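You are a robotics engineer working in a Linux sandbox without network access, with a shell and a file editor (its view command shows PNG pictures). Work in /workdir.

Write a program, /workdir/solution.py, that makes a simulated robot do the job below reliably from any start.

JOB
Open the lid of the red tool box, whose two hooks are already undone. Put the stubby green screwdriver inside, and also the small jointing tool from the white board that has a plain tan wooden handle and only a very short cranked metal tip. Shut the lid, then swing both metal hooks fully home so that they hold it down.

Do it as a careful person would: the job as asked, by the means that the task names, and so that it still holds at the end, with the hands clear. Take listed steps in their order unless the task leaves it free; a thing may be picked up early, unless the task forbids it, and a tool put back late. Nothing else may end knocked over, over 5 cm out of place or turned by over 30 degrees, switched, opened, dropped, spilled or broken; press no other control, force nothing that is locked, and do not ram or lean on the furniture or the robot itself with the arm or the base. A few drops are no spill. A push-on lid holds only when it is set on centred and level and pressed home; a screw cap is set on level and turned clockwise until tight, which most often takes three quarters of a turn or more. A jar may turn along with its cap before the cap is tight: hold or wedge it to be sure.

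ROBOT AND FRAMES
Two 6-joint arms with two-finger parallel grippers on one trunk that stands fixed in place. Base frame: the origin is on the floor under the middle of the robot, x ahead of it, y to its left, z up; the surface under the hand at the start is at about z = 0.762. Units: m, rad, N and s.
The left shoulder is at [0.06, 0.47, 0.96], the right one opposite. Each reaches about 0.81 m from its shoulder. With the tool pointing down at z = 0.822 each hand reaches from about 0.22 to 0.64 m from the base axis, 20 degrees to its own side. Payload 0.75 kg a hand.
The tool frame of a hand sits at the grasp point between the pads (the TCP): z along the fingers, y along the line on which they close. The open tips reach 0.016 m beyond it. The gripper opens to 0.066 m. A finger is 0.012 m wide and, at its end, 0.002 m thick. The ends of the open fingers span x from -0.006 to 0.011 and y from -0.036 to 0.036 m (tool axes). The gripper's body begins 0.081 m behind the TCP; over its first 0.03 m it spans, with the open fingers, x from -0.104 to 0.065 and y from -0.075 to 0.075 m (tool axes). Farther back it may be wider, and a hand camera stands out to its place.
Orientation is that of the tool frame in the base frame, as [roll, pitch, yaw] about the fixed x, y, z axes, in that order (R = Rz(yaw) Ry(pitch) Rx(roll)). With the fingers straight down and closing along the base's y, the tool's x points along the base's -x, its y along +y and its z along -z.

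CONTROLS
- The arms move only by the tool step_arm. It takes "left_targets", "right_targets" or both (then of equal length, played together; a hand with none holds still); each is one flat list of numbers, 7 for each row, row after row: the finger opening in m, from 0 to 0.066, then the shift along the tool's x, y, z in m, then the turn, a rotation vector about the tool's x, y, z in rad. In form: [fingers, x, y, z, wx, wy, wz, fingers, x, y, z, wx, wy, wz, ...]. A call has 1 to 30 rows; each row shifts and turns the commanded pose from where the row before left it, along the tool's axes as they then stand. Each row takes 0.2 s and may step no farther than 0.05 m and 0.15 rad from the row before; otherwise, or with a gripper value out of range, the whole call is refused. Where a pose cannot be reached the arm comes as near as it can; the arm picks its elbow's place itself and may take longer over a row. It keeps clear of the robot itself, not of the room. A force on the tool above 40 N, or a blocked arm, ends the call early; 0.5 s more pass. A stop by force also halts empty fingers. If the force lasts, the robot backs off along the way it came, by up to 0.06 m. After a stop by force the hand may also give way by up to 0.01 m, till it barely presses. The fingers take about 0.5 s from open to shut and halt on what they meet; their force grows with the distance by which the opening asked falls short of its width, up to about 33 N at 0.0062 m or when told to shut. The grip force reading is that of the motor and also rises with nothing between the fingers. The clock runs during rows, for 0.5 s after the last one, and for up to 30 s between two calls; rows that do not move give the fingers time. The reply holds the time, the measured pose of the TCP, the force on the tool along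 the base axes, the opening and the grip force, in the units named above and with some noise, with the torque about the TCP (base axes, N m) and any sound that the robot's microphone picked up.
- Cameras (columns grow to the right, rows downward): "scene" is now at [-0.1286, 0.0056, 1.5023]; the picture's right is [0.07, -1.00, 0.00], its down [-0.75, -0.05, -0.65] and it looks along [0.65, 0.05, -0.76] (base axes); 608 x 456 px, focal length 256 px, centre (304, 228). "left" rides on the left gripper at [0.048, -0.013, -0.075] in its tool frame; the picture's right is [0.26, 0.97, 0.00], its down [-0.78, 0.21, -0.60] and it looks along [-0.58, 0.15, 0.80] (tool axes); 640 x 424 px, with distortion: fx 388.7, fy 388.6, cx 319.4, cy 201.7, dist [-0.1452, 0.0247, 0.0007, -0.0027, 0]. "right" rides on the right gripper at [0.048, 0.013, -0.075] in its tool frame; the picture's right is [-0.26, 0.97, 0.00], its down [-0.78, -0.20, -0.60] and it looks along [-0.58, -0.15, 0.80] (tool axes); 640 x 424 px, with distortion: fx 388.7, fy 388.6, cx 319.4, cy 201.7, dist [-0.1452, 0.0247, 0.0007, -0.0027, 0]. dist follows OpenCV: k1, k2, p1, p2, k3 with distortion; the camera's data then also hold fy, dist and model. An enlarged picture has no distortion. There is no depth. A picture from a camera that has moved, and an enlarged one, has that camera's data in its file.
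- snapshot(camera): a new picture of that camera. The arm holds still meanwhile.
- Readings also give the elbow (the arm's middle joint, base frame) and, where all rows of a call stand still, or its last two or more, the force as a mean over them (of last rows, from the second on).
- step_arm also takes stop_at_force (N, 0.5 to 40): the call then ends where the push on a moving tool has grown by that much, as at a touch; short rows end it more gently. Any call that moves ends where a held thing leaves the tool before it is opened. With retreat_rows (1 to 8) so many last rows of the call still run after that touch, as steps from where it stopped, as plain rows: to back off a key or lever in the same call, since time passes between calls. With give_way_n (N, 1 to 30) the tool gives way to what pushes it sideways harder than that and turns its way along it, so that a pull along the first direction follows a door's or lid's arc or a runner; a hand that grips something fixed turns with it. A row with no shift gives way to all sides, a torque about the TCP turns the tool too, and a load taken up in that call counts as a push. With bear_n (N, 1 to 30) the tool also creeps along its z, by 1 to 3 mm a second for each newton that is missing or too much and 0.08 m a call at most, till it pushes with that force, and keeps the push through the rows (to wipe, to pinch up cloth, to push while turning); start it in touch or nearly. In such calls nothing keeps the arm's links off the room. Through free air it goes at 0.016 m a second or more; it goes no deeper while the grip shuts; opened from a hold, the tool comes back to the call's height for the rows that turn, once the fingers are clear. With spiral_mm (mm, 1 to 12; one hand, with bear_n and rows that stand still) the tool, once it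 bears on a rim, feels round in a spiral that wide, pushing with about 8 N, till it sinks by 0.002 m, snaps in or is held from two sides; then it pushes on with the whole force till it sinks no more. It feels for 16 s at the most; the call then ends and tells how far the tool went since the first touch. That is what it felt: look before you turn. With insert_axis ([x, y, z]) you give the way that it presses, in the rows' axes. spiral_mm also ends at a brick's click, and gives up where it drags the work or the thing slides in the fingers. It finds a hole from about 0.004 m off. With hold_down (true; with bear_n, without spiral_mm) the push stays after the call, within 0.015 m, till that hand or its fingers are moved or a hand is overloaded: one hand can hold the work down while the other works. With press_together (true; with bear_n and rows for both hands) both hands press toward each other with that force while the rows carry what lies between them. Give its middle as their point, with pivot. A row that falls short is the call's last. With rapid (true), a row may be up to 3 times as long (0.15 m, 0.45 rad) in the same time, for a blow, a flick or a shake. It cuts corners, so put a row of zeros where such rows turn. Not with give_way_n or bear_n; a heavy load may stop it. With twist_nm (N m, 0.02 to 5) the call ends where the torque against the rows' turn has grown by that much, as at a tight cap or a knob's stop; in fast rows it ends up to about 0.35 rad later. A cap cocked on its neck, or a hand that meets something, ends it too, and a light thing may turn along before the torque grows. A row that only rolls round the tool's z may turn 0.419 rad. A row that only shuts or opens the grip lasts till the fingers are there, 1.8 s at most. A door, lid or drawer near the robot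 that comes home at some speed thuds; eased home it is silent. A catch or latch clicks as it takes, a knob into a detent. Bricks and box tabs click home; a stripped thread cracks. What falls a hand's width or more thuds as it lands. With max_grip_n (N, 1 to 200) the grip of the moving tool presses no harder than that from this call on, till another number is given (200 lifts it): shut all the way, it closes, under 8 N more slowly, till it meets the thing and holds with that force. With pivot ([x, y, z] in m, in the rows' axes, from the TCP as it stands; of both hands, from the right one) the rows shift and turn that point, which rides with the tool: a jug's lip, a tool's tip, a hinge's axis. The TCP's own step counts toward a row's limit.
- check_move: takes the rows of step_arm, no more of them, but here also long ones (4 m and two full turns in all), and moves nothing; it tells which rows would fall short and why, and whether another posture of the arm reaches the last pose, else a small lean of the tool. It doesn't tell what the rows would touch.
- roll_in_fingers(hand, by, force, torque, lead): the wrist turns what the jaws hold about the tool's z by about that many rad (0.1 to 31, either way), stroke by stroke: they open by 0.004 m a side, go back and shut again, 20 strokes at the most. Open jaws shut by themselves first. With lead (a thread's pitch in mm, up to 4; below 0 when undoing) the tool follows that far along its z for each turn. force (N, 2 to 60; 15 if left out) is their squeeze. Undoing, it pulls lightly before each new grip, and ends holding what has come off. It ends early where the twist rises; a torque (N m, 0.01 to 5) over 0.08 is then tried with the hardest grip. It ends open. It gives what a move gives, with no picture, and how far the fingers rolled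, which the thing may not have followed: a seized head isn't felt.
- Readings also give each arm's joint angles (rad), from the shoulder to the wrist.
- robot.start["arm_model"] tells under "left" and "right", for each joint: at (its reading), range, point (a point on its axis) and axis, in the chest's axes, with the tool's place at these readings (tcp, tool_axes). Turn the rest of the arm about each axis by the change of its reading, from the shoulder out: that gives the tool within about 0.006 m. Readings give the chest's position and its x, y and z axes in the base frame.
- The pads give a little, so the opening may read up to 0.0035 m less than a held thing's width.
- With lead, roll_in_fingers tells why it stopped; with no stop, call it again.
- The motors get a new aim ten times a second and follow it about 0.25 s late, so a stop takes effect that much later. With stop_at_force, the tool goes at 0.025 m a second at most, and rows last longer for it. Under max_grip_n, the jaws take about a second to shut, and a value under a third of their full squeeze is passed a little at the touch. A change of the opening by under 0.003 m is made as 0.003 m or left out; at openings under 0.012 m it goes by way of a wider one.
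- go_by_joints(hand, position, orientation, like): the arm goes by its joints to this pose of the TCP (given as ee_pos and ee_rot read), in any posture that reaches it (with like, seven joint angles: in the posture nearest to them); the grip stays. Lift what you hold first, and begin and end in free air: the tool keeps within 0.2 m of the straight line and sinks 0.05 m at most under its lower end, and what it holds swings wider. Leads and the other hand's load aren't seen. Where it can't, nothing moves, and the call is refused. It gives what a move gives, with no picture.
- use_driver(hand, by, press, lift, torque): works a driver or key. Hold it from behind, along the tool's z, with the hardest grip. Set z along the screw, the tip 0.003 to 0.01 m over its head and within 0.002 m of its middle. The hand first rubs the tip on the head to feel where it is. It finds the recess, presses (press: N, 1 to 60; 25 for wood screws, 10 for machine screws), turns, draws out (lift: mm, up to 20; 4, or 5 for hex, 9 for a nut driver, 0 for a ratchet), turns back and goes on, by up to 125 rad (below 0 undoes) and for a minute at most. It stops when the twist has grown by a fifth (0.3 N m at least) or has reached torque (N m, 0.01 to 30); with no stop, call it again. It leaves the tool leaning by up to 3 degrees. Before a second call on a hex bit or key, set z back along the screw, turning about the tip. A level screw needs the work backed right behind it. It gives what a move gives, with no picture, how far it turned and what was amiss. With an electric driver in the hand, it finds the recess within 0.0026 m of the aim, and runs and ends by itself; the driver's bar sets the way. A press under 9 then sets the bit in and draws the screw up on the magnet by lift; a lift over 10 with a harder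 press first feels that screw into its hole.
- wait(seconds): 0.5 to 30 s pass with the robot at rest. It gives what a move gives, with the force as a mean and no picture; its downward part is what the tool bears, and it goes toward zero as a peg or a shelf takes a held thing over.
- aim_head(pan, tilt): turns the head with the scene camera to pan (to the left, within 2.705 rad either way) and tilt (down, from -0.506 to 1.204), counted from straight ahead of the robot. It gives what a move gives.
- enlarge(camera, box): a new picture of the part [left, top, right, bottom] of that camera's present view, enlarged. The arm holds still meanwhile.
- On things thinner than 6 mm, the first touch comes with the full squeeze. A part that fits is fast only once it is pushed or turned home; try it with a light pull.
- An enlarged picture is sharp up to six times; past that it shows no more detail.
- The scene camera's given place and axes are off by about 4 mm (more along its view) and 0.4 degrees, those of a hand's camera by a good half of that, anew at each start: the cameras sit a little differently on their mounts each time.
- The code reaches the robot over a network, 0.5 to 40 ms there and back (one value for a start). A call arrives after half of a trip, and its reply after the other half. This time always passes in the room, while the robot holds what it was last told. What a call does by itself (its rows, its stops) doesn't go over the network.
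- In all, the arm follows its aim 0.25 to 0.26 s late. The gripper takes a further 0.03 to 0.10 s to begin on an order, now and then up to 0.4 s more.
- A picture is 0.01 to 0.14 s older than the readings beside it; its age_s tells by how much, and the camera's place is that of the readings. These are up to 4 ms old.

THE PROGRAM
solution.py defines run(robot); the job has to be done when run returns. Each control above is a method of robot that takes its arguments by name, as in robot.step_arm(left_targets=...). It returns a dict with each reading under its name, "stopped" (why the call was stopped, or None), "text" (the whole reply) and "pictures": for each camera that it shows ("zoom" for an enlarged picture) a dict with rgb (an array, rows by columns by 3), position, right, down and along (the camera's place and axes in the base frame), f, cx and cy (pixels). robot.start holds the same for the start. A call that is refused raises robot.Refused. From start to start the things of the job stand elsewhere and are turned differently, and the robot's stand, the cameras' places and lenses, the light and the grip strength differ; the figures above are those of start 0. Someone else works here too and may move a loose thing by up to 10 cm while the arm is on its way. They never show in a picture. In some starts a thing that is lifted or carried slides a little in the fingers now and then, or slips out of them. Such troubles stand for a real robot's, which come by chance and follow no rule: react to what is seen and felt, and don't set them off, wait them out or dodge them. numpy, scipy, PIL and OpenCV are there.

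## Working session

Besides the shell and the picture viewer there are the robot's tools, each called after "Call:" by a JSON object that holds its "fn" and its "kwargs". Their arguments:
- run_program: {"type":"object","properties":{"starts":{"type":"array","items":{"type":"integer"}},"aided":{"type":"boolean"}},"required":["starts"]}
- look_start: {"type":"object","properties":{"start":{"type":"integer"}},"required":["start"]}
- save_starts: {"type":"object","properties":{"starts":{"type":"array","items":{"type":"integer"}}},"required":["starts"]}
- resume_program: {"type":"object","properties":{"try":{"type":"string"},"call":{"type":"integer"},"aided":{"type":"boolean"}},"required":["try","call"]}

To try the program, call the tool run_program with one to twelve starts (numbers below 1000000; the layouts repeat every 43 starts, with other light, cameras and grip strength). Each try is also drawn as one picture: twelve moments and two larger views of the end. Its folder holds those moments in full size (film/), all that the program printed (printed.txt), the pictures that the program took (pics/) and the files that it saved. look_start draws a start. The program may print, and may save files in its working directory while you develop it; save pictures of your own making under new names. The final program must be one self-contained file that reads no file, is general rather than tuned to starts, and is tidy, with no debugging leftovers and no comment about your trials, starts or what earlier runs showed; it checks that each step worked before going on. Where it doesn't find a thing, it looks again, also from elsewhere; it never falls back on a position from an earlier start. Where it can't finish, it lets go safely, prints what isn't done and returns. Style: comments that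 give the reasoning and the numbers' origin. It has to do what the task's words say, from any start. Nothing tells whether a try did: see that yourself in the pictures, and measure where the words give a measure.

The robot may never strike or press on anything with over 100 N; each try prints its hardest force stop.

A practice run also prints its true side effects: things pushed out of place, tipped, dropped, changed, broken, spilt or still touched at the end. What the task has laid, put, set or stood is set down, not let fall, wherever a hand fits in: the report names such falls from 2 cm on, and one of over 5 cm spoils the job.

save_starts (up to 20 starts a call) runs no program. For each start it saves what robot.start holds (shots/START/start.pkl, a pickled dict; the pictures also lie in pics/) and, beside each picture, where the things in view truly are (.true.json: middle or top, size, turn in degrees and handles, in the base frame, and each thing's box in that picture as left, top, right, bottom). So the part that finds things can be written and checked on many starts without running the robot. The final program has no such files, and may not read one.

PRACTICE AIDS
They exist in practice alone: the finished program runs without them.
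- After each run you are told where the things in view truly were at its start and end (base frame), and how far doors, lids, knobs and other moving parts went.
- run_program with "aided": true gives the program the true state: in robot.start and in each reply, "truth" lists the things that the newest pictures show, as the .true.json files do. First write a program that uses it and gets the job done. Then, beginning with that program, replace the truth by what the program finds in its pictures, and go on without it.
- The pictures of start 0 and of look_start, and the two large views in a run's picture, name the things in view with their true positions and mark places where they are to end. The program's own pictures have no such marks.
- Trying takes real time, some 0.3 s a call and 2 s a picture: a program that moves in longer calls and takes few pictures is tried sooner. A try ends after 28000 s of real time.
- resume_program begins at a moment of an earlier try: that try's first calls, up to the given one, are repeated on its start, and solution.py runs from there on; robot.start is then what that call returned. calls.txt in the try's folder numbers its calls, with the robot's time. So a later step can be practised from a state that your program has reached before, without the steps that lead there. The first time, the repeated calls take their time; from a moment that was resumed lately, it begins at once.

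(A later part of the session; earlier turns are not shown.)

```bash
cd /workdir; cat src/f_job.py
```

```text
# ---------------------------------------------------------------- the job
SLIDE, LID = "slide", "lid"        # a piece of work is named by these, a tool or a hook's end
Held = namedtuple("Held", "tool side grasp way_back opening")
# A tool in full sight scores over SURE; other tools, edges and shadows seldom reach LIKELY.
LIKELY, SURE = 0.46, 0.55


class Unseen(Trouble):
    """No camera can be brought to a place."""


def holds(tool, width):
    """Whether the fingers stand as they do on a tool's handle, which tapers."""
    return -0.009 < width - 2 * tool.radius < 0.006


def nearest_first(places, point):
    return sorted(places, key=lambda entry: np.linalg.norm(entry[0][:2] - point[:2]))


class Job:
    def __init__(self, robot):
        self.robot = robot
        self.estimate = Estimate()
        self.arms = Arms(robot, self.estimate)
        self.overview = Picture(robot.start["pictures"]["scene"], HEAD, None)
        self.home = None                   # where the box belongs
        self.last_seen = None              # where it stood, unless a hand has been at it since
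        self.tin = None
        self.calibrated = False
        self.places = {}                   # of the tools outside the box, as last seen
        self.lost = {}                     # where those were last whose place isn't known
        self.misses = dict.fromkeys(TOOLS, 0)
        self.stowed = {}                   # of those laid in it, in its frame
        self.held = None
        self.pushes = dict.fromkeys(ENDS, 0)
        self.hooked = set()
        self.setbacks = 0                  # tries that have failed since the last step that worked
        self.slides = 0
        self.way_out = []                  # the moves that take the hands safely off their work

    @property
    def box(self):
        return self.estimate.box

    @property
    def lid(self):
        return self.estimate.lid

    # ------------------------------------------------------------ what is in the way
    def room(self, weight=1, but=None):
        """The solids beside the box.  The weight is for when a hand is to come close to them."""
        tin = [] if self.tin is None else tin_solids(self.tin, weight)
        tools = [tool_solids(tool, pose) for tool, pose in self.places.items() if tool is not but]
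        return sum(tools, BODY + tin + [slab(TABLE, weight)])

    def room_for(self, tool, box):
        """What a hand that stows a tool has to mind."""
        inside = [tool_solids(other, box @ pose) for other, pose in self.stowed.items()]
        return sum(inside, self.room(3, tool))

    def obstacles(self, side):
        """All that a travelling arm keeps off.  The clutter on the board is under 70 mm high."""
        box = [] if self.home is None else box_solids(self.box, self.lid)
        return self.room() + [slab(TABLE + 0.07)] + box + arm_solids(-side, self.arms[-side].q)

    # ------------------------------------------------------------ getting about
    def travel(self, side, pose):
        arm = self.arms[side]
        way = plan_travel(side, arm.q, joints(side, pose)[0], arm.opening, self.obstacles(side),
                          arm.load)
        if way is None:
            raise Trouble(f"the {arm.name} arm finds no free way")
        self.arms.play({side: way}, FAST)

    def park(self, *sides):
        """Takes hands up and aside, out of the scene camera's sight of the bench."""
        for side in sides or NAME:
            rest = shift([0.28, -0.55 * side, 1.16]) @ DOWN
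            if apart(self.arms[side].pose, rest)[0] > 0.05:
                self.travel(side, rest)

    def approach(self, side, path, opening):
        """Goes to the first pose of a path at the box and looks.  Returns the path, corrected.

        Where the lid's angle proves different, the path's first three poses go with the lid.
        """
        box, lid = self.box, self.lid
        self.arms.open(side, opening)
        self.travel(side, path[0])
        self.check_box(self.look(side))
        if apart(box, self.box)[0] > 0.025:
            raise Trouble("the box has been moved")
        self.last_seen = None
        swung = lid_pose((self.lid - lid) * (np.arange(len(path)) < 3))
        return self.box @ swung @ inv(box) @ path

    def letting_go(self, side, opening, path):
        return [partial(self.arms.open, side, opening),
                partial(self.arms.follow, side, path, 2 * SLOW)]

    def leave(self, way_out=None):
        """Takes the hands off their work.  If that is interrupted, a further call goes on."""
        self.way_out = way_out or self.way_out
        while self.way_out:
            self.way_out[0]()
            del self.way_out[0]

    # ------------------------------------------------------------ looking
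    def develop(self, data, camera):
        picture = Picture(data, camera, self.arms[camera].motors if camera else None)
        picture.pose = self.estimate.camera(picture)
        balls = [arm_balls(side, arm.q, arm.width, arm.load) for side, arm in self.arms.items()]
        picture.mask(*(np.concatenate(part) for part in zip(*balls)))
        return picture

    def look(self, side):
        return self.develop(self.robot.snapshot(camera=NAME[side])["pictures"][NAME[side]], side)

    def zoom(self, point, radius):
        """The scene camera's enlarged picture of what lies within this radius of a point."""
        size = np.array(self.overview.rgb.shape[1::-1])
        half = radius * self.overview.focal[0] / np.linalg.norm(point - self.overview.eye)
        half = np.minimum(half * size / size[1], size / 2)
        middle = np.clip(self.overview.pixels(np.asarray(point)), half, size - half)
        frame = [int(round(value)) for value in np.r_[middle - half, middle + half]]
        return self.develop(self.robot.enlarge(camera="scene", box=frame)["pictures"]["zoom"], HEAD)

    def view(self, side, target, distance, wish=-Z, near=None):
        """Takes a hand's camera to see a point, and looks."""
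        arm = self.arms[side]
        plan = plan_view(target, distance, wish, side, arm.mount, arm.q if near is None else near,
                         self.obstacles(side))
        if not plan:
            raise Unseen(f"the {arm.name} camera can't be brought to look")
        self.arms.open(side, OPEN)
        self.travel(side, plan.path[0])
        return self.look(side)

    def side_for(self, point):
        """The arm on a point's side; the other one makes way."""
        side = LEFT if point[1] > 0 else RIGHT
        self.park(-side)
        return side

    def learn(self, picture):
        tin = [] if self.tin is None else tin_solids(self.tin)
        return self.estimate.learn(picture, BODY[:1] + tin)

    def check_box(self, picture):
        """Refines the box's pose from a hand's picture, or else from the scene camera's."""
        if not self.learn(picture) and not self.learn(self.zoom(self.box[:3, 3] + 0.1 * Z, 0.27)):
            raise Trouble("the box is not where it was")

    def survey(self):
        """Finds out where the box and the tin stand, and whether the box is open."""
        self.park()
        picture = self.zoom([0.42, 0, TABLE + 0.1], 0.42)
        self.find_tin(picture)
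        self.find_box(picture)
        if self.home is None:
            self.find_front()
            self.home = self.box
        elif self.last_seen is not None and apart(self.last_seen, self.box)[0] > 0.015:
            self.home = self.box @ inv(self.last_seen) @ self.home     # someone else has moved it
        self.last_seen = self.box

    def find_box(self, picture):
        """Searches the whole bench each time: near a wrong place the long edges may fit as well."""
        angles = [0] if self.home is None else [0, LID_OPEN]
        found = [(*search_box(picture, angle), angle) for angle in angles]
        note("lid", np.round([f[0] for f in found], 2))
        _, x, y, yaw, angle = max(found, key=lambda match: match[0] + 0.05 * (match[-1] == self.lid))
        if not angle and self.home is not None:    # shut, the box looks alike from front and back
            yaw += np.pi * (np.cos(yaw - yaw_of(self.home)) < 0)
        far, turned = apart(self.box, on_bench(x, y, yaw))
        if far > 0.012 or turned > 0.07:
            self.estimate.set_box(on_bench(x, y, yaw), 0.01)
        self.estimate.loosen_box(0.004)
        self.estimate.set_lid(angle)
        if not self.learn(self.zoom(self.box[:3, 3] + 0.1 * Z, 0.29)):
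            raise Trouble("the tool box is not to be seen")

    def find_front(self):
        """Turns the box's frame so that its x points to the side with the hooks."""
        self.estimate.x[2] += np.pi * (self.box[0, 0] > 0)
        picture = self.zoom(place(self.box, [[HALF_W, 0, 0.1]])[0], 0.17)
        self.learn(picture)
        scores = [hook_scores(picture, self.box, end) for end in ENDS]
        note("front", [(float(s.max().round(2)), float(np.median(s).round(2)), int(s.argmax() - 10)) for s in scores])
        self.estimate.x[2] -= np.pi * (np.mean([s.max() - np.median(s) for s in scores]) < 0.12)

    def find_tin(self, picture):
        """Finds the tin, the one tall thing beside the box."""
        score, tin = search_tin(picture, search_tin(picture)[1])
        if self.tin is None or score > 0.7:        # else the open lid hides it
            self.tin = tin
        note("tin", score, tin)

    def calibrate(self):
        """Shows the box to each hand's camera from two postures, to learn that arm's offsets."""
        for side in NAME:
            middle = self.box[:3, 3] + 0.1 * Z
            inward = unit((middle - shoulder(side)) * [1, 1, 0])
            for wish in (0.7 * inward - Z, 0.5 * np.cross(inward, Z) * side - 0.2 * inward - Z):
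                self.check_box(self.view(side, middle - 0.04 * inward, 0.33, wish))
            self.park(side)
        self.calibrated = True

    # ------------------------------------------------------------ the lid
    def take_handle(self, side, path):
        path = self.approach(side, path, BAR_OPENING)
        self.way_out[:0] = self.letting_go(side, BAR_OPENING, path[1::-1])
        self.arms.move(side, between(path[0], path[1], 0.6))
        self.arms.settle(side, path[1])
        if not 0.005 < self.arms.grip(side, 0, 20) < 0.017:
            raise Trouble("the fingers missed the lid's handle")
        return path

    def lowering(self, side, path):
        """The moves that ease the lid home by its handle and let go; path begins where it is held."""
        return [partial(self.arms.follow, side, path[:-1], SLOW / 2, ease=0.025),
                partial(self.estimate.set_lid, 0), *self.letting_go(side, BAR_OPENING, path[-2:])]

    def raising(self, side, swing):
        """The moves that carry the lid to wide open on the forked fingers and draw them off."""
        return [partial(self.arms.follow, side, swing[2:-1], ease=0.015),
                partial(self.estimate.set_lid, LID_OPEN),
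                partial(self.arms.follow, side, swing[-2:], 2 * SLOW)]

    def relay(self, taker):
        """Makes ready for the other hand to take the lid over.

        Under the lid's weight the box slides some millimetres, and the lid stands a few degrees
        off.  Should the handing over fail, that hand has to be gone before the lid goes back.
        """
        self.estimate.set_lid(RELAY, 0.045)
        self.estimate.loosen_box(0.006)
        self.way_out.insert(0, partial(self.park, taker))

    def lid_plans(self):
        """Plans for the handle and the fork, with their paths in the box's frame."""
        ease, *plans = plan_lid(self.box, self.room())
        if ease < -0.5:
            raise Trouble("the lid is out of reach")
        return [plan and plan._replace(path=inv(self.box) @ plan.path) for plan in plans]

    def open_lid(self):
        handle, fork = self.lid_plans()
        path = self.take_handle(handle.side, self.box @ handle.path)
        self.way_out = self.lowering(handle.side, path[-2::-1])
        if not fork:       # 10 mm short of its stop, lest the box tip; the opening fingers lower it
            path[-2] = between(path[-2], path[-3], 0.01 / apart(path[-2], path[-3])[0])
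        self.arms.move(handle.side, path[2:-1], ease=0 if fork else 0.01)
        way_out = self.letting_go(handle.side, BAR_OPENING, path[-2:])
        if fork:
            self.arms.settle(handle.side, path[-2], 0.003)
            self.relay(fork.side)
            swing = self.approach(fork.side, self.box @ fork.path, OPEN)
            self.way_out[:0] = self.letting_go(fork.side, OPEN, swing[2::-1])
            self.arms.move(fork.side, between(swing[0], swing[1], 0.4))
            self.arms.move(fork.side, swing[1:3])
            way_out += [partial(self.park, handle.side), *self.raising(fork.side, swing)]
        else:
            self.estimate.set_lid(LID_OPEN)
        self.leave(way_out)

    def shut_lid(self):
        handle, fork = self.lid_plans()
        way_out = []
        if fork:
            swing = self.approach(fork.side, self.box @ fork.path[::-1], OPEN)[::-1]
            self.way_out = self.raising(fork.side, swing)
            self.arms.move(fork.side, between(swing[-1], swing[-2], 0.4))
            self.arms.move(fork.side, swing[-2:1:-1])
            self.arms.settle(fork.side, swing[2], 0.003)
            self.relay(handle.side)
            way_out = [partial(self.arms.follow, fork.side, swing[2::-1]),
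                       partial(self.park, fork.side)]
        path = self.take_handle(handle.side, self.box @ handle.path[::-1])
        self.leave(way_out + self.lowering(handle.side, path[1:]))

    # ------------------------------------------------------------ the tools
    def sweep(self, tool):
        """Pictures of all places where a tool may lie, each with a middle and a radius to search.

        The scene camera comes first.  Then the hands look, beginning where the tool was last, or
        else where the box hides the board from the scene camera.
        """
        low = (TABLE + BOARD_TOP) / 2 + tool.radius
        on_tin = np.r_[self.tin, TIN_TOP + tool.radius]
        sight = self.box[:3, 3] + LID_TOP * Z - self.overview.eye
        hint = self.lost.get(tool, self.overview.eye + sight * (low - self.overview.eye[2]) / sight[2])
        tiles = [(np.array([0.52, y, low]), 0.28) for y in (-0.4, 0, 0.4)]
        spots = [(point, 0.17) for point in
                 np.array(grid((0.31, 0.49, 0.67), np.linspace(-0.6, 0.6, 7), [low])).T]
        inside = place(self.box, [(0, y, WALL + tool.radius) for y in (-0.1, 0.1)])
        spots += [(point, 0.12) for point in inside if self.lid]
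        self.park()
        for middle, radius in [(on_tin, TIN_R)] * (tool is SCREWDRIVER) + nearest_first(tiles, hint):
            yield self.zoom(middle, radius + 0.04), middle, radius
        for middle, radius in nearest_first(spots + [(on_tin, TIN_R)], hint):
            with suppress(Unseen):
                yield self.view(self.side_for(middle), middle, 0.36), middle, radius
< truncated lines 307-358 >
...06].max(initial=levels[0])
        return level if height - level < 0.012 else height - 0.004

    def in_box(self, point):
        x, y, z = place(inv(self.box), [point[:3]])[0]
        return abs(x) < HALF_W and abs(y) < HALF_L and z < RIM / 2

    def spot(self, tool, picture, least, radius=0.013):
        """Corrects a tool's place from a hand's picture, where it should score at least so much."""
        self.learn(picture)
        pose = self.places[tool]
        search = ToolSearch(picture, tool, pose[:3, 3], radius)
        score, state = search.matches(yaw_of(pose) + degrees(-10, 10, 5), [pose[2, 2] < 0])[0]
        note("  spot", round(float(score), 2), state, ((state[:3] - pose[:3, 3]) @ pose[:3, :3] * 1000).round(1))
        if score < least:
            self.lose(tool, pose)
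            raise Trouble(f"the {tool.name} is not where it was")
        self.places[tool] = lying(tool, state)

    def lose(self, tool, pose):
        self.places.pop(tool, None)
        self.lost[tool] = pose[:3, 3]

    def stow_plan(self, tool, box, enough=0.012):
        """After a miss the fingers try another site, as something may lie beside the first."""
        site = (0, 0.5, -0.5)[self.misses[tool] % 3]
        return plan_stow(tool, self.places[tool], box, self.room_for(tool, box), site, enough)

    def pick(self, tool, plan):
        side, arm, pose = plan.side, self.arms[plan.side], self.places[tool]
        path, near = inv(pose) @ plan.path, joints(side, plan.path[0])[0]
        self.spot(tool, self.view(side, middle_of(tool, pose), 0.26, near=near), 0.42)
        # The nearer pictures show only a part of the tool, but from much the posture of the
        # grip, so that the arm's own error cancels.
        self.travel(side, self.places[tool] @ path[0])
        self.spot(tool, self.look(side), 0.37)
        self.way_out = [partial(self.arms.follow, side, self.places[tool] @ path[1::-1], 2 * SLOW)]
        self.arms.settle(side, self.places[tool] @ path[1], 0.004)
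        self.spot(tool, self.look(side), 0.33, 0.005)
        pose = self.places[tool]
        path = pose @ path
        self.lose(tool, pose)
        self.misses[tool] += 1
        self.way_out = self.letting_go(side, plan.opening, path[2::-1])
        self.arms.open(side, plan.opening)
        self.arms.settle(side, between(path[1], path[2], 0.25))
        self.arms.lower(side, path[2:3])
        width = self.arms.grip(side, 0)
        note("grip", tool.name, width)
        if not holds(tool, width):
            raise Trouble(f"the fingers missed the {tool.name}")
        self.misses[tool] -= 1
        grasp = grasp_of(pose, arm.pose)
        arm.load = tool_balls(tool, inv(grasp))
        self.held = Held(tool, side, grasp, np.array([path[3], path[1], arm.pose]), plan.opening)
        self.leave([partial(self.arms.follow, side, path[2:], 2 * SLOW)])

    def check_grip(self):
        """Tells whether a tool is still between the fingers, and forgets it if it isn't."""
        if self.held:
            arm = self.arms[self.held.side]
            if not holds(self.held.tool, self.arms.grip(arm.side, 0)):
                self.lose(self.held.tool, arm.pose)
                self.held = arm.load = None
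        return bool(self.held)

    def lay(self, way, opening):
        """Lowers the held tool along a way, from the first pose of it, and lets go."""
        tool, side, grasp = self.held[:3]
        arm = self.arms[side]
        self.way_out = [partial(self.arms.follow, side, way[::-1], 2 * SLOW)]
        self.arms.settle(side, way[0], 0.005)
        self.arms.lower(side, way[1:], 1.5 * SLOW)
        if not self.check_grip():
            raise Trouble(f"the {tool.name} has slipped out of the fingers")
        laid = arm.pose @ inv(grasp)
        self.held = arm.load = None
        self.lost[tool] = laid[:3, 3]
        self.leave(self.letting_go(side, opening, way[::-1]))
        return laid

    def put(self):
        """Lays the held tool in the box, and looks that it is there."""
        tool, side, grasp, way_back, opening = self.held
        if self.in_box(way_back[-1, :3, 3]):       # it had fallen in: it is only set down afresh
            laid = self.put_back()
        else:
            plan = self.lid and plan_put(tool, grasp, self.box, self.room_for(tool, self.box), side)
            if not plan:
                self.put_back()
                raise Trouble(f"the {tool.name} can't be laid in the box as it was held")
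            laid = self.lay(self.approach(side, plan.path[::-1], 0), plan.opening)
        self.stowed[tool] = inv(self.box) @ laid
        picture = self.view(side, middle_of(tool, laid), 0.3)
        self.learn(picture)
        floor = np.r_[laid[:2, 3], TABLE + WALL + tool.radius]
        score, state = self.matches(tool, picture, floor, 0.08, degrees(0, 355, 5))[0]
        note("  inside", round(float(score), 2), state)
        pose = lying(tool, state) if score > LIKELY else self.find(tool)
        if pose is None:
            print(f"The {tool.name} was laid on the box's floor, but is not to be seen there.")
        elif self.in_box(pose[:3, 3]):
            self.stowed[tool] = inv(self.box) @ pose
        else:
            del self.stowed[tool]
            self.places[tool] = pose
            raise Trouble(f"the {tool.name} has not stayed in the box")

    def put_back(self):
        self.travel(self.held.side, self.held.way_back[0])
        return self.lay(self.held.way_back, self.held.opening)

    def stow(self, tool):
        fallen_in = self.in_box(self.places[tool][:3, 3])
        _, plan = self.stow_plan(tool, self.box)
        if fallen_in and (not plan or self.misses[tool] > 2):      # no hand fits in there
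            self.stowed[tool] = inv(self.box) @ self.places.pop(tool)
        elif plan:
            self.pick(tool, plan)
            self.put()
        else:
            self.lose(tool, self.places[tool])
            raise Trouble(f"no hand can both take the {tool.name} and lay it in the box")

    # ------------------------------------------------------------ the hooks
    def hook_angle(self, end):
        """Measures a hook's angle, with the scene camera if that faces it, else with a hand's."""
        target = place(self.box, [[HALF_W + 0.01, end * (HOOK_Y + 0.015), HOOK_Z + 0.03]])[0]
        if self.box[0, 0] < 0:
            self.park()
            picture = self.zoom(target, 0.12)
        else:
            side = LEFT if end * self.box[1, 1] > 0 else RIGHT
            self.park(-side)
            aside = (0, 0.6, -0.6)[(self.pushes[end] - 1) % 3]     # a second look is from elsewhere
            picture = self.view(side, target, 0.2, self.box[:3, :3] @ [-1, aside, -1])
        self.check_box(picture)
        scores = hook_scores(picture, self.box, end)
        note("hook", end, scores.max().round(2), np.median(scores).round(2), scores.argmax() - 10)
        return np.radians(scores.argmax() - 10)

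    def shut_hook(self, end):
        plan = plan_hook(self.box, self.room(0.6), end, seed=self.setbacks)
        if plan.merit < -0.01:
            raise Trouble("a hook is out of reach")
        side = plan.side
        path = self.approach(side, plan.path, OPEN)
        inward = -end * self.box[:3, 1]
        back = shift(-0.012 * inward) @ path[-1]
        self.way_out = [partial(self.arms.follow, side, path[::-1])]
        self.arms.move(side, between(path[0], path[1], 0.4))
        self.arms.settle(side, path[1], 0.003)
        self.arms.move(side, path[2:-1])
        self.pushes[end] += 1
        beyond = 0.005 + 0.003 * self.pushes[end]
        self.arms.move(side, [path[-1], shift(beyond * inward) @ path[-1]], pressing=True)
        note("hook pressed", (self.arms[side].pose[:3, 3] - path[-1, :3, 3]) @ self.box[:3, :3] * 1000)
        self.leave([partial(self.arms.move, side, [back, back @ slide(2, -0.06)], 2 * SLOW)])
        self.estimate.loosen_box(0.003)
        if abs(self.hook_angle(end)) > np.radians(6):
            raise Trouble("a hook is not fully home")
        self.hooked.add(end)

    # ------------------------------------------------------------ sliding the box
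    def ease(self, box, work):
        """The merit of the best way to do a piece of work with the box standing here."""
        if work == SLIDE:
            return min(map(merit, plan_slide(self.box, box, self.room()))) + 0.004
        if work == LID:
            return plan_lid(box, self.room())[0]
        if work in ENDS:                   # a finger that grazes the box still pushes the hook
            return plan_hook(box, self.room(0.6), work).merit + 0.005
        return 1 if self.in_box(self.places[work][:3, 3]) else self.stow_plan(work, box, 0.009)[0]

    def stands(self):
        """Other places for the box as (cost, pose), the cheapest first.

        It stays well within 5 cm and 30 degrees of where it belongs, no nearer the board and
        little nearer the bench's edge.  A slide costs 6 mm of merit, each further one more,
        and 3 mm for each 0.1 m of the way.
        """
        x, y, yaw = grid(*[np.linspace(-0.04, 0.04, 5)] * 2, degrees(-24, 24, 6))
        boxes = shift(np.c_[x, y, 0 * x]) @ self.home @ turn(2, yaw)
        was, then = place(self.home, OUTLINE), place(boxes, OUTLINE)
        ways = np.linalg.norm(then - place(self.box, OUTLINE), axis=2).mean(1)
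        free = ((np.hypot(x, y) < 0.042) & (ways > 0.015)
                & (then[..., 0].max(1) < was[:, 0].max() + 0.005)
                & (then[..., 0].min(1) > was[:, 0].min() - 0.025))
        costs = 0.006 + 0.003 * self.slides + 0.03 * ways
        return [(costs[i], boxes[i]) for i in np.argsort(costs) if free[i]]

    def make_room(self, works):
        """Slides the open box if the work that is left goes badly where it stands.  Tells if it did.

        A place is worth the least merit of that work, up to 9 mm.  If no place will do for all
        of it, one is sought for the next piece alone.
        """
        def worth(box, wanted, to_beat):
            least = 0.009
            for work in list(wanted):
                least = min(least, self.ease(box, work))
                if least <= to_beat:       # at the next place this is likely to fail again
                    wanted.sort(key=lambda other: other != work)
                    break
            return least

        for wanted in (list(works), [works[0]]):
            best = max(worth(self.box, wanted, -0.012) - 0.002 * self.setbacks, -0.012)
            wanted, goal = [SLIDE, *wanted], None
            for cost, stand in self.stands():
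                if 0.009 - cost > best:
                    value = worth(stand, wanted, best + cost) - cost
                    best, goal = (value, stand) if value > best else (best, goal)
            if best > -0.012:
                break
        note("room", len(works), round(best * 1000), goal is not None and (twist(inv(self.box) @ goal)[[0, 1, 5]] * [1000, 1000, 57.3]).round())
        if goal is not None:
            self.slide_box(goal)
        return goal is not None

    def slide_box(self, goal):
        first, paths = self.box, {}
        self.slides += 1
        for _, side, opening, path in plan_slide(first, goal, self.room()):
            path = paths[side] = self.approach(side, self.box @ inv(first) @ path, opening)
            self.way_out = [partial(self.arms.open, side, opening), *self.way_out,
                            partial(self.arms.back_off, side)]
            self.arms.move(side, between(path[0], path[1], 0.5))
            self.arms.settle(side, path[1])
            self.arms.grip(side, 0, 20)
            note("pinch", side, self.arms[side].width, (place(inv(self.box) @ self.arms[side].pose, [TIP])[0] * 1000).round())
        try:
            self.arms.play({side: self.arms[side].along(path[2:-1]) for side, path in paths.items()},
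                           SLOW / 2)
        finally:                           # the box has come about as far as the hands have
            come, whole = np.sum([[apart(path[1], end)[0] for end in (self.arms[side].pose, path[-2])]
                                  for side, path in paths.items()], 0)
            self.estimate.set_box(between(first, goal, come / whole), 0.006)
            note("slid", come, whole, self.robot.last['left_force'], self.robot.last['right_force'])
        self.leave()

    # ------------------------------------------------------------ the order of things
    def do(self, work):
        if work in TOOLS:
            self.stow(work)
        elif work in ENDS:
            self.shut_hook(work)
        elif self.lid:
            self.shut_lid()
        else:
            self.open_lid()

    def advance(self):
        """Looks how things stand and does the next step.  Tells whether all is done."""
        self.check_grip()
        self.leave()
        if self.held:
            self.put()
        self.survey()
        missing = tuple(tool for tool in TOOLS if tool not in self.stowed)
        undone = tuple(end for end in sorted(ENDS, key=self.pushes.get) if end not in self.hooked)
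        works = ((*missing, LID) if self.lid else (LID, *missing) * bool(missing)) + undone
        unplaced = [tool for tool in missing if tool not in self.places]
        if not self.calibrated:
            self.calibrate()
        elif unplaced:
            pose = self.find(unplaced[0])
            if pose is None:
                raise Trouble(f"the {unplaced[0].name} is not to be seen")
            self.places[unplaced[0]] = pose
        elif works:
            if not (self.lid and self.make_room(works)):
                self.setbacks += 1
                self.do(works[0])
            self.setbacks = 0
        else:
            return True
        return False

    def give_up(self):
        """Sets down what is held, takes the hands away and says what is left to do."""
        for step in (self.leave, lambda: self.check_grip() and self.put_back(), self.leave, self.park):
            with suppress(Trouble):
                step()
        left = [f"put the {tool.name} in the box" for tool in TOOLS if tool not in self.stowed]
        left += ["shut the lid"] * bool(left or self.lid)
        left += ["swing the hooks home"] * (len(self.hooked) < len(ENDS))
        print("Not done:", ", ".join(left or ["look the work over"]))


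def run(robot):
    job = Job(robot)
    troubles = []
    for _ in range(70):                    # the job takes about a dozen steps if nothing goes amiss
        try:
            if job.advance():
                print("Both tools are in the box; the lid is shut and both hooks are home.")
                return
            troubles.append(None)
        except Trouble as trouble:
            print(f"Trying again, as {trouble}.")
            troubles.append("halted" if isinstance(trouble, Halted) else str(trouble))
            if troubles[-8:].count(troubles[-1]) > 3:
                break
    job.give_up()
```

```bash
cd /workdir; sed -n 305,360p src/f_job.py; ls runs/030_start187; cat runs/030_start187/trace.txt | head -80
```

```text
            with suppress(Unseen):
                yield self.view(self.side_for(middle), middle, 0.36), middle, radius

    def matches(self, tool, picture, middle, radius, yaws):
        """The best few matches as (score, state), weighed by their place.

        The shade in the box costs about 0.07, and a lost tool is seldom far from where it was.
        """
        return best_first(
            (score + 0.07 * self.in_box(state)
             - 0.15 * np.linalg.norm(state[:2] - self.lost.get(tool, state)[:2]), state)
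            for score, state in ToolSearch(picture, tool, middle, radius).matches(yaws, tool.overs, 3))

    def find(self, tool):
        """A tool's pose, or None.  A likely match is checked at once, doubtful ones at the end."""
        doubtful = []
        for picture, middle, radius in self.sweep(tool):
            for score, state in self.matches(tool, picture, middle, radius, degrees(0, 355, 5)):
                note("  match", picture.camera, round(float(score), 2), state)
                if score > LIKELY:
                    score, pose = self.confirm(tool, picture.eye, state)
                    if score > SURE:
                        return pose
                doubtful.append((score, picture.eye, state))
        checked = best_first(self.confirm(tool, *match[1:]) for match in best_first(doubtful)[:4])
        return checked[0][1] if checked and checked[0][0] > LIKELY else None

    def confirm(self, tool, eye, state):
        """Looks at a match from another side.  Returns its score and its pose.

        The two lines of sight cross at the tool, which tells what it lies on.
        """
        first = unit(state[:3] - eye)
        aside = unit(first * [1, 1, 0] + 1e-6)
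        try:
            picture = self.view(self.side_for(state), middle_of(tool, lying(tool, state)), 0.28,
                                -Z - 0.5 * aside)
        except Unseen:
            return 0, None
        score, state = self.matches(tool, picture, state[:3], 0.04, state[3] + degrees(-20, 20, 5))[0]
        second = unit(state[:3] - picture.eye)
        reach = np.linalg.lstsq(np.c_[second, -first], eye - picture.eye, rcond=None)[0][0]
        # The crossing errs by a few millimetres, mostly upward, and tells little where the lines
        # are nearly parallel.
        height = picture.eye[2] + reach * second[2] if first @ second < 0.96 else state[2]
        state[:3] += second * (self.rest_height(tool, state, height) - state[2]) / second[2]
        note("  confirm", round(float(score), 2), state, round(height, 4), np.degrees(np.arccos(first @ second)).round())
        return score, lying(tool, state)

    def rest_height(self, tool, point, height):
        """The height of a tool's axis: on the level that fits a measured height, if one does."""
        ground = TABLE + WALL * self.in_box(point)
        levels = np.array([ground, BOARD_TOP, TIN_TOP]) + tool.radius
        level = levels[levels < height + 0.006].max(initial=levels[0])
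        return level if height - level < 0.012 else height - 0.004

calls.txt
film
film.png
log.pkl
notes.txt
pics
printed.txt
solution.py
trace.txt
31 take_handle 1 r [ 276.4 -550.9 1154.1] box [404 -68 822] 103.0 lid -0.0 [50.2]
32 take_handle 19 r [ 419.1 -129.9 1017.5] box [404 -68 822] 103.0 lid -0.0 [50.2]
34 take_handle 6 r [ 416.3 -115.   973. ] box [404 -68 822] 103.0 lid -0.0 [50.2]
35 take_handle 4 r [ 412.5 -106.5  947.2] box [404 -68 822] 103.0 lid -0.0 [50.2]
36 take_handle 1 r [ 412.2 -106.   944.3] box [404 -68 822] 103.0 lid -0.0 [50.3]
37 take_handle 25 r [ 306.2 -131.5  991.2] box [400 -72 822] 102.0 lid 59.8 [50.4]
38 take_handle 24 r [ 263.5 -140.5  978.9] box [400 -72 822] 102.0 lid 84.2 [50.5]
39 take_handle 24 r [ 237.  -145.4  960.7] box [399 -73 822] 102.0 lid 101.2 [50.5]
40 take_handle 1 r [ 235.4 -146.3  957.1] box [399 -73 822] 102.0 lid 103.5 [50.6]
41 take_handle 5 r [ 186.8 -184.6  986.9] box [ 364 -125  822] 94.0 lid 100.0 [50.6]
98 shut_lid 22 l [ 178.3    9.4 1112.8] box [ 364 -127  822] 95.0 lid 105.0 [51.5, 51.3]
100 shut_lid 4 l [ 184.7    7.4 1089.1] box [ 364 -127  822] 95.0 lid 105.0 [51.5, 51.3]
101 shut_lid 24 l [ 274.4   16.4 1059.3] box [ 364 -127  822] 95.0 lid 81.3 [51.5, 51.3]
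102 shut_lid 23 l [398.4  25.4 984.8] box [ 364 -127  822] 95.0 lid 25.5 [51.6, 51.4]
103 shut_lid 3 l [398.2  25.2 990.7] box [ 364 -127  822] 95.0 lid 27.2 [51.6, 51.4]
104 take_handle 1 r [ 273.  -547.2 1157.5] box [ 364 -127  822] 95.0 lid 27.3 [51.7, 51.4]
105 take_handle 18 r [ 293.1 -139.1 1051.6] box [ 364 -127  822] 95.0 lid 27.8 [51.7, 51.5]
107 take_handle 6 r [ 314.8 -136.  1014.3] box [ 364 -127  822] 95.0 lid 27.9 [51.8, 51.6]
108 take_handle 4 r [ 325.7 -135.2  988.9] box [ 364 -127  822] 95.0 lid 28.1 [51.8, 51.6]
109 take_handle 1 r [ 326.3 -135.7  986.9] box [ 364 -127  822] 95.0 lid 28.2 [51.9, 51.6]
110 take_handle 18 l [ 463.    29.6 1011.4] box [ 364 -127  822] 95.0 lid 27.7 [51.9, 51.7]
111 take_handle 22 l [ 278.7  552.4 1156.9] box [ 364 -127  822] 95.0 lid 27.4 [52.0, 51.8]
112 take_handle 26 r [ 359.8 -133.4  957.5] box [ 364 -127  822] 95.0 lid 5.8 [52.1, 51.9]
113 take_handle 26 r [ 366.7 -132.7  948.2] box [ 364 -127  822] 95.0 lid -0.0 [52.2, 52.0]
114 take_handle 1 r [ 368.5 -130.7  952.7] box [ 364 -127  822] 95.0 lid -0.0 [52.3, 52.0]
115 take_handle 5 r [ 369.2 -129.9 1024. ] box [ 364 -127  822] 95.0 lid -0.0 [52.3, 52.0]
119 shut_hook 1 r [ 272.2 -551.9 1153.6] box [ 364 -127  822] 95.0 lid -0.0 [52.3, 52.0]
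120 shut_hook 16 r [ 524.1 -319.5  930. ] box [ 364 -127  822] 95.0 lid -0.0 [52.3, 52.0]
122 shut_hook 4 r [ 515.3 -298.8  910.6] box [ 364 -127  822] 95.0 lid -0.0 [52.3, 52.0]
123 shut_hook 5 r [ 498.6 -273.3  895.4] box [ 364 -127  822] 95.0 lid -0.0 [52.3, 52.0]
124 shut_hook 6 r [ 495.5 -250.3  932.3] box [ 364 -127  822] 95.0 lid -0.0 [52.3, 14.4]
125 shut_hook 3 r [ 497.2 -238.2  941.8] box [ 364 -127  822] 95.0 lid -0.0 [52.3, -0.0]
126 shut_hook 6 r [ 524.2 -291.3  971.8] box [ 364 -127  822] 95.0 lid -0.0 [52.3, 0.0]
132 shut_hook 21 l [490.  102.6 913.7] box [ 364 -127  822] 95.0 lid -0.0 [52.3, 0.0]
134 shut_hook 4 l [482.1  81.4 905.3] box [ 364 -127  822] 95.0 lid -0.0 [52.3, 0.0]
135 shut_hook 5 l [470.2  47.2 895.6] box [ 364 -127  822] 95.0 lid -0.0 [52.3, 0.0]
136 shut_hook 6 l [474.9  24.7 931.4] box [ 364 -127  822] 95.0 lid -0.0 [16.5, 0.0]
137 shut_hook 4 l [481.1   7.  939.2] box [ 364 -128  822] 94.0 lid -0.0 [-0.0, 0.0]
138 shut_hook 6 l [491.6  73.3 958.2] box [ 364 -128  822] 94.0 lid -0.0 [0.0, 0.0]
```

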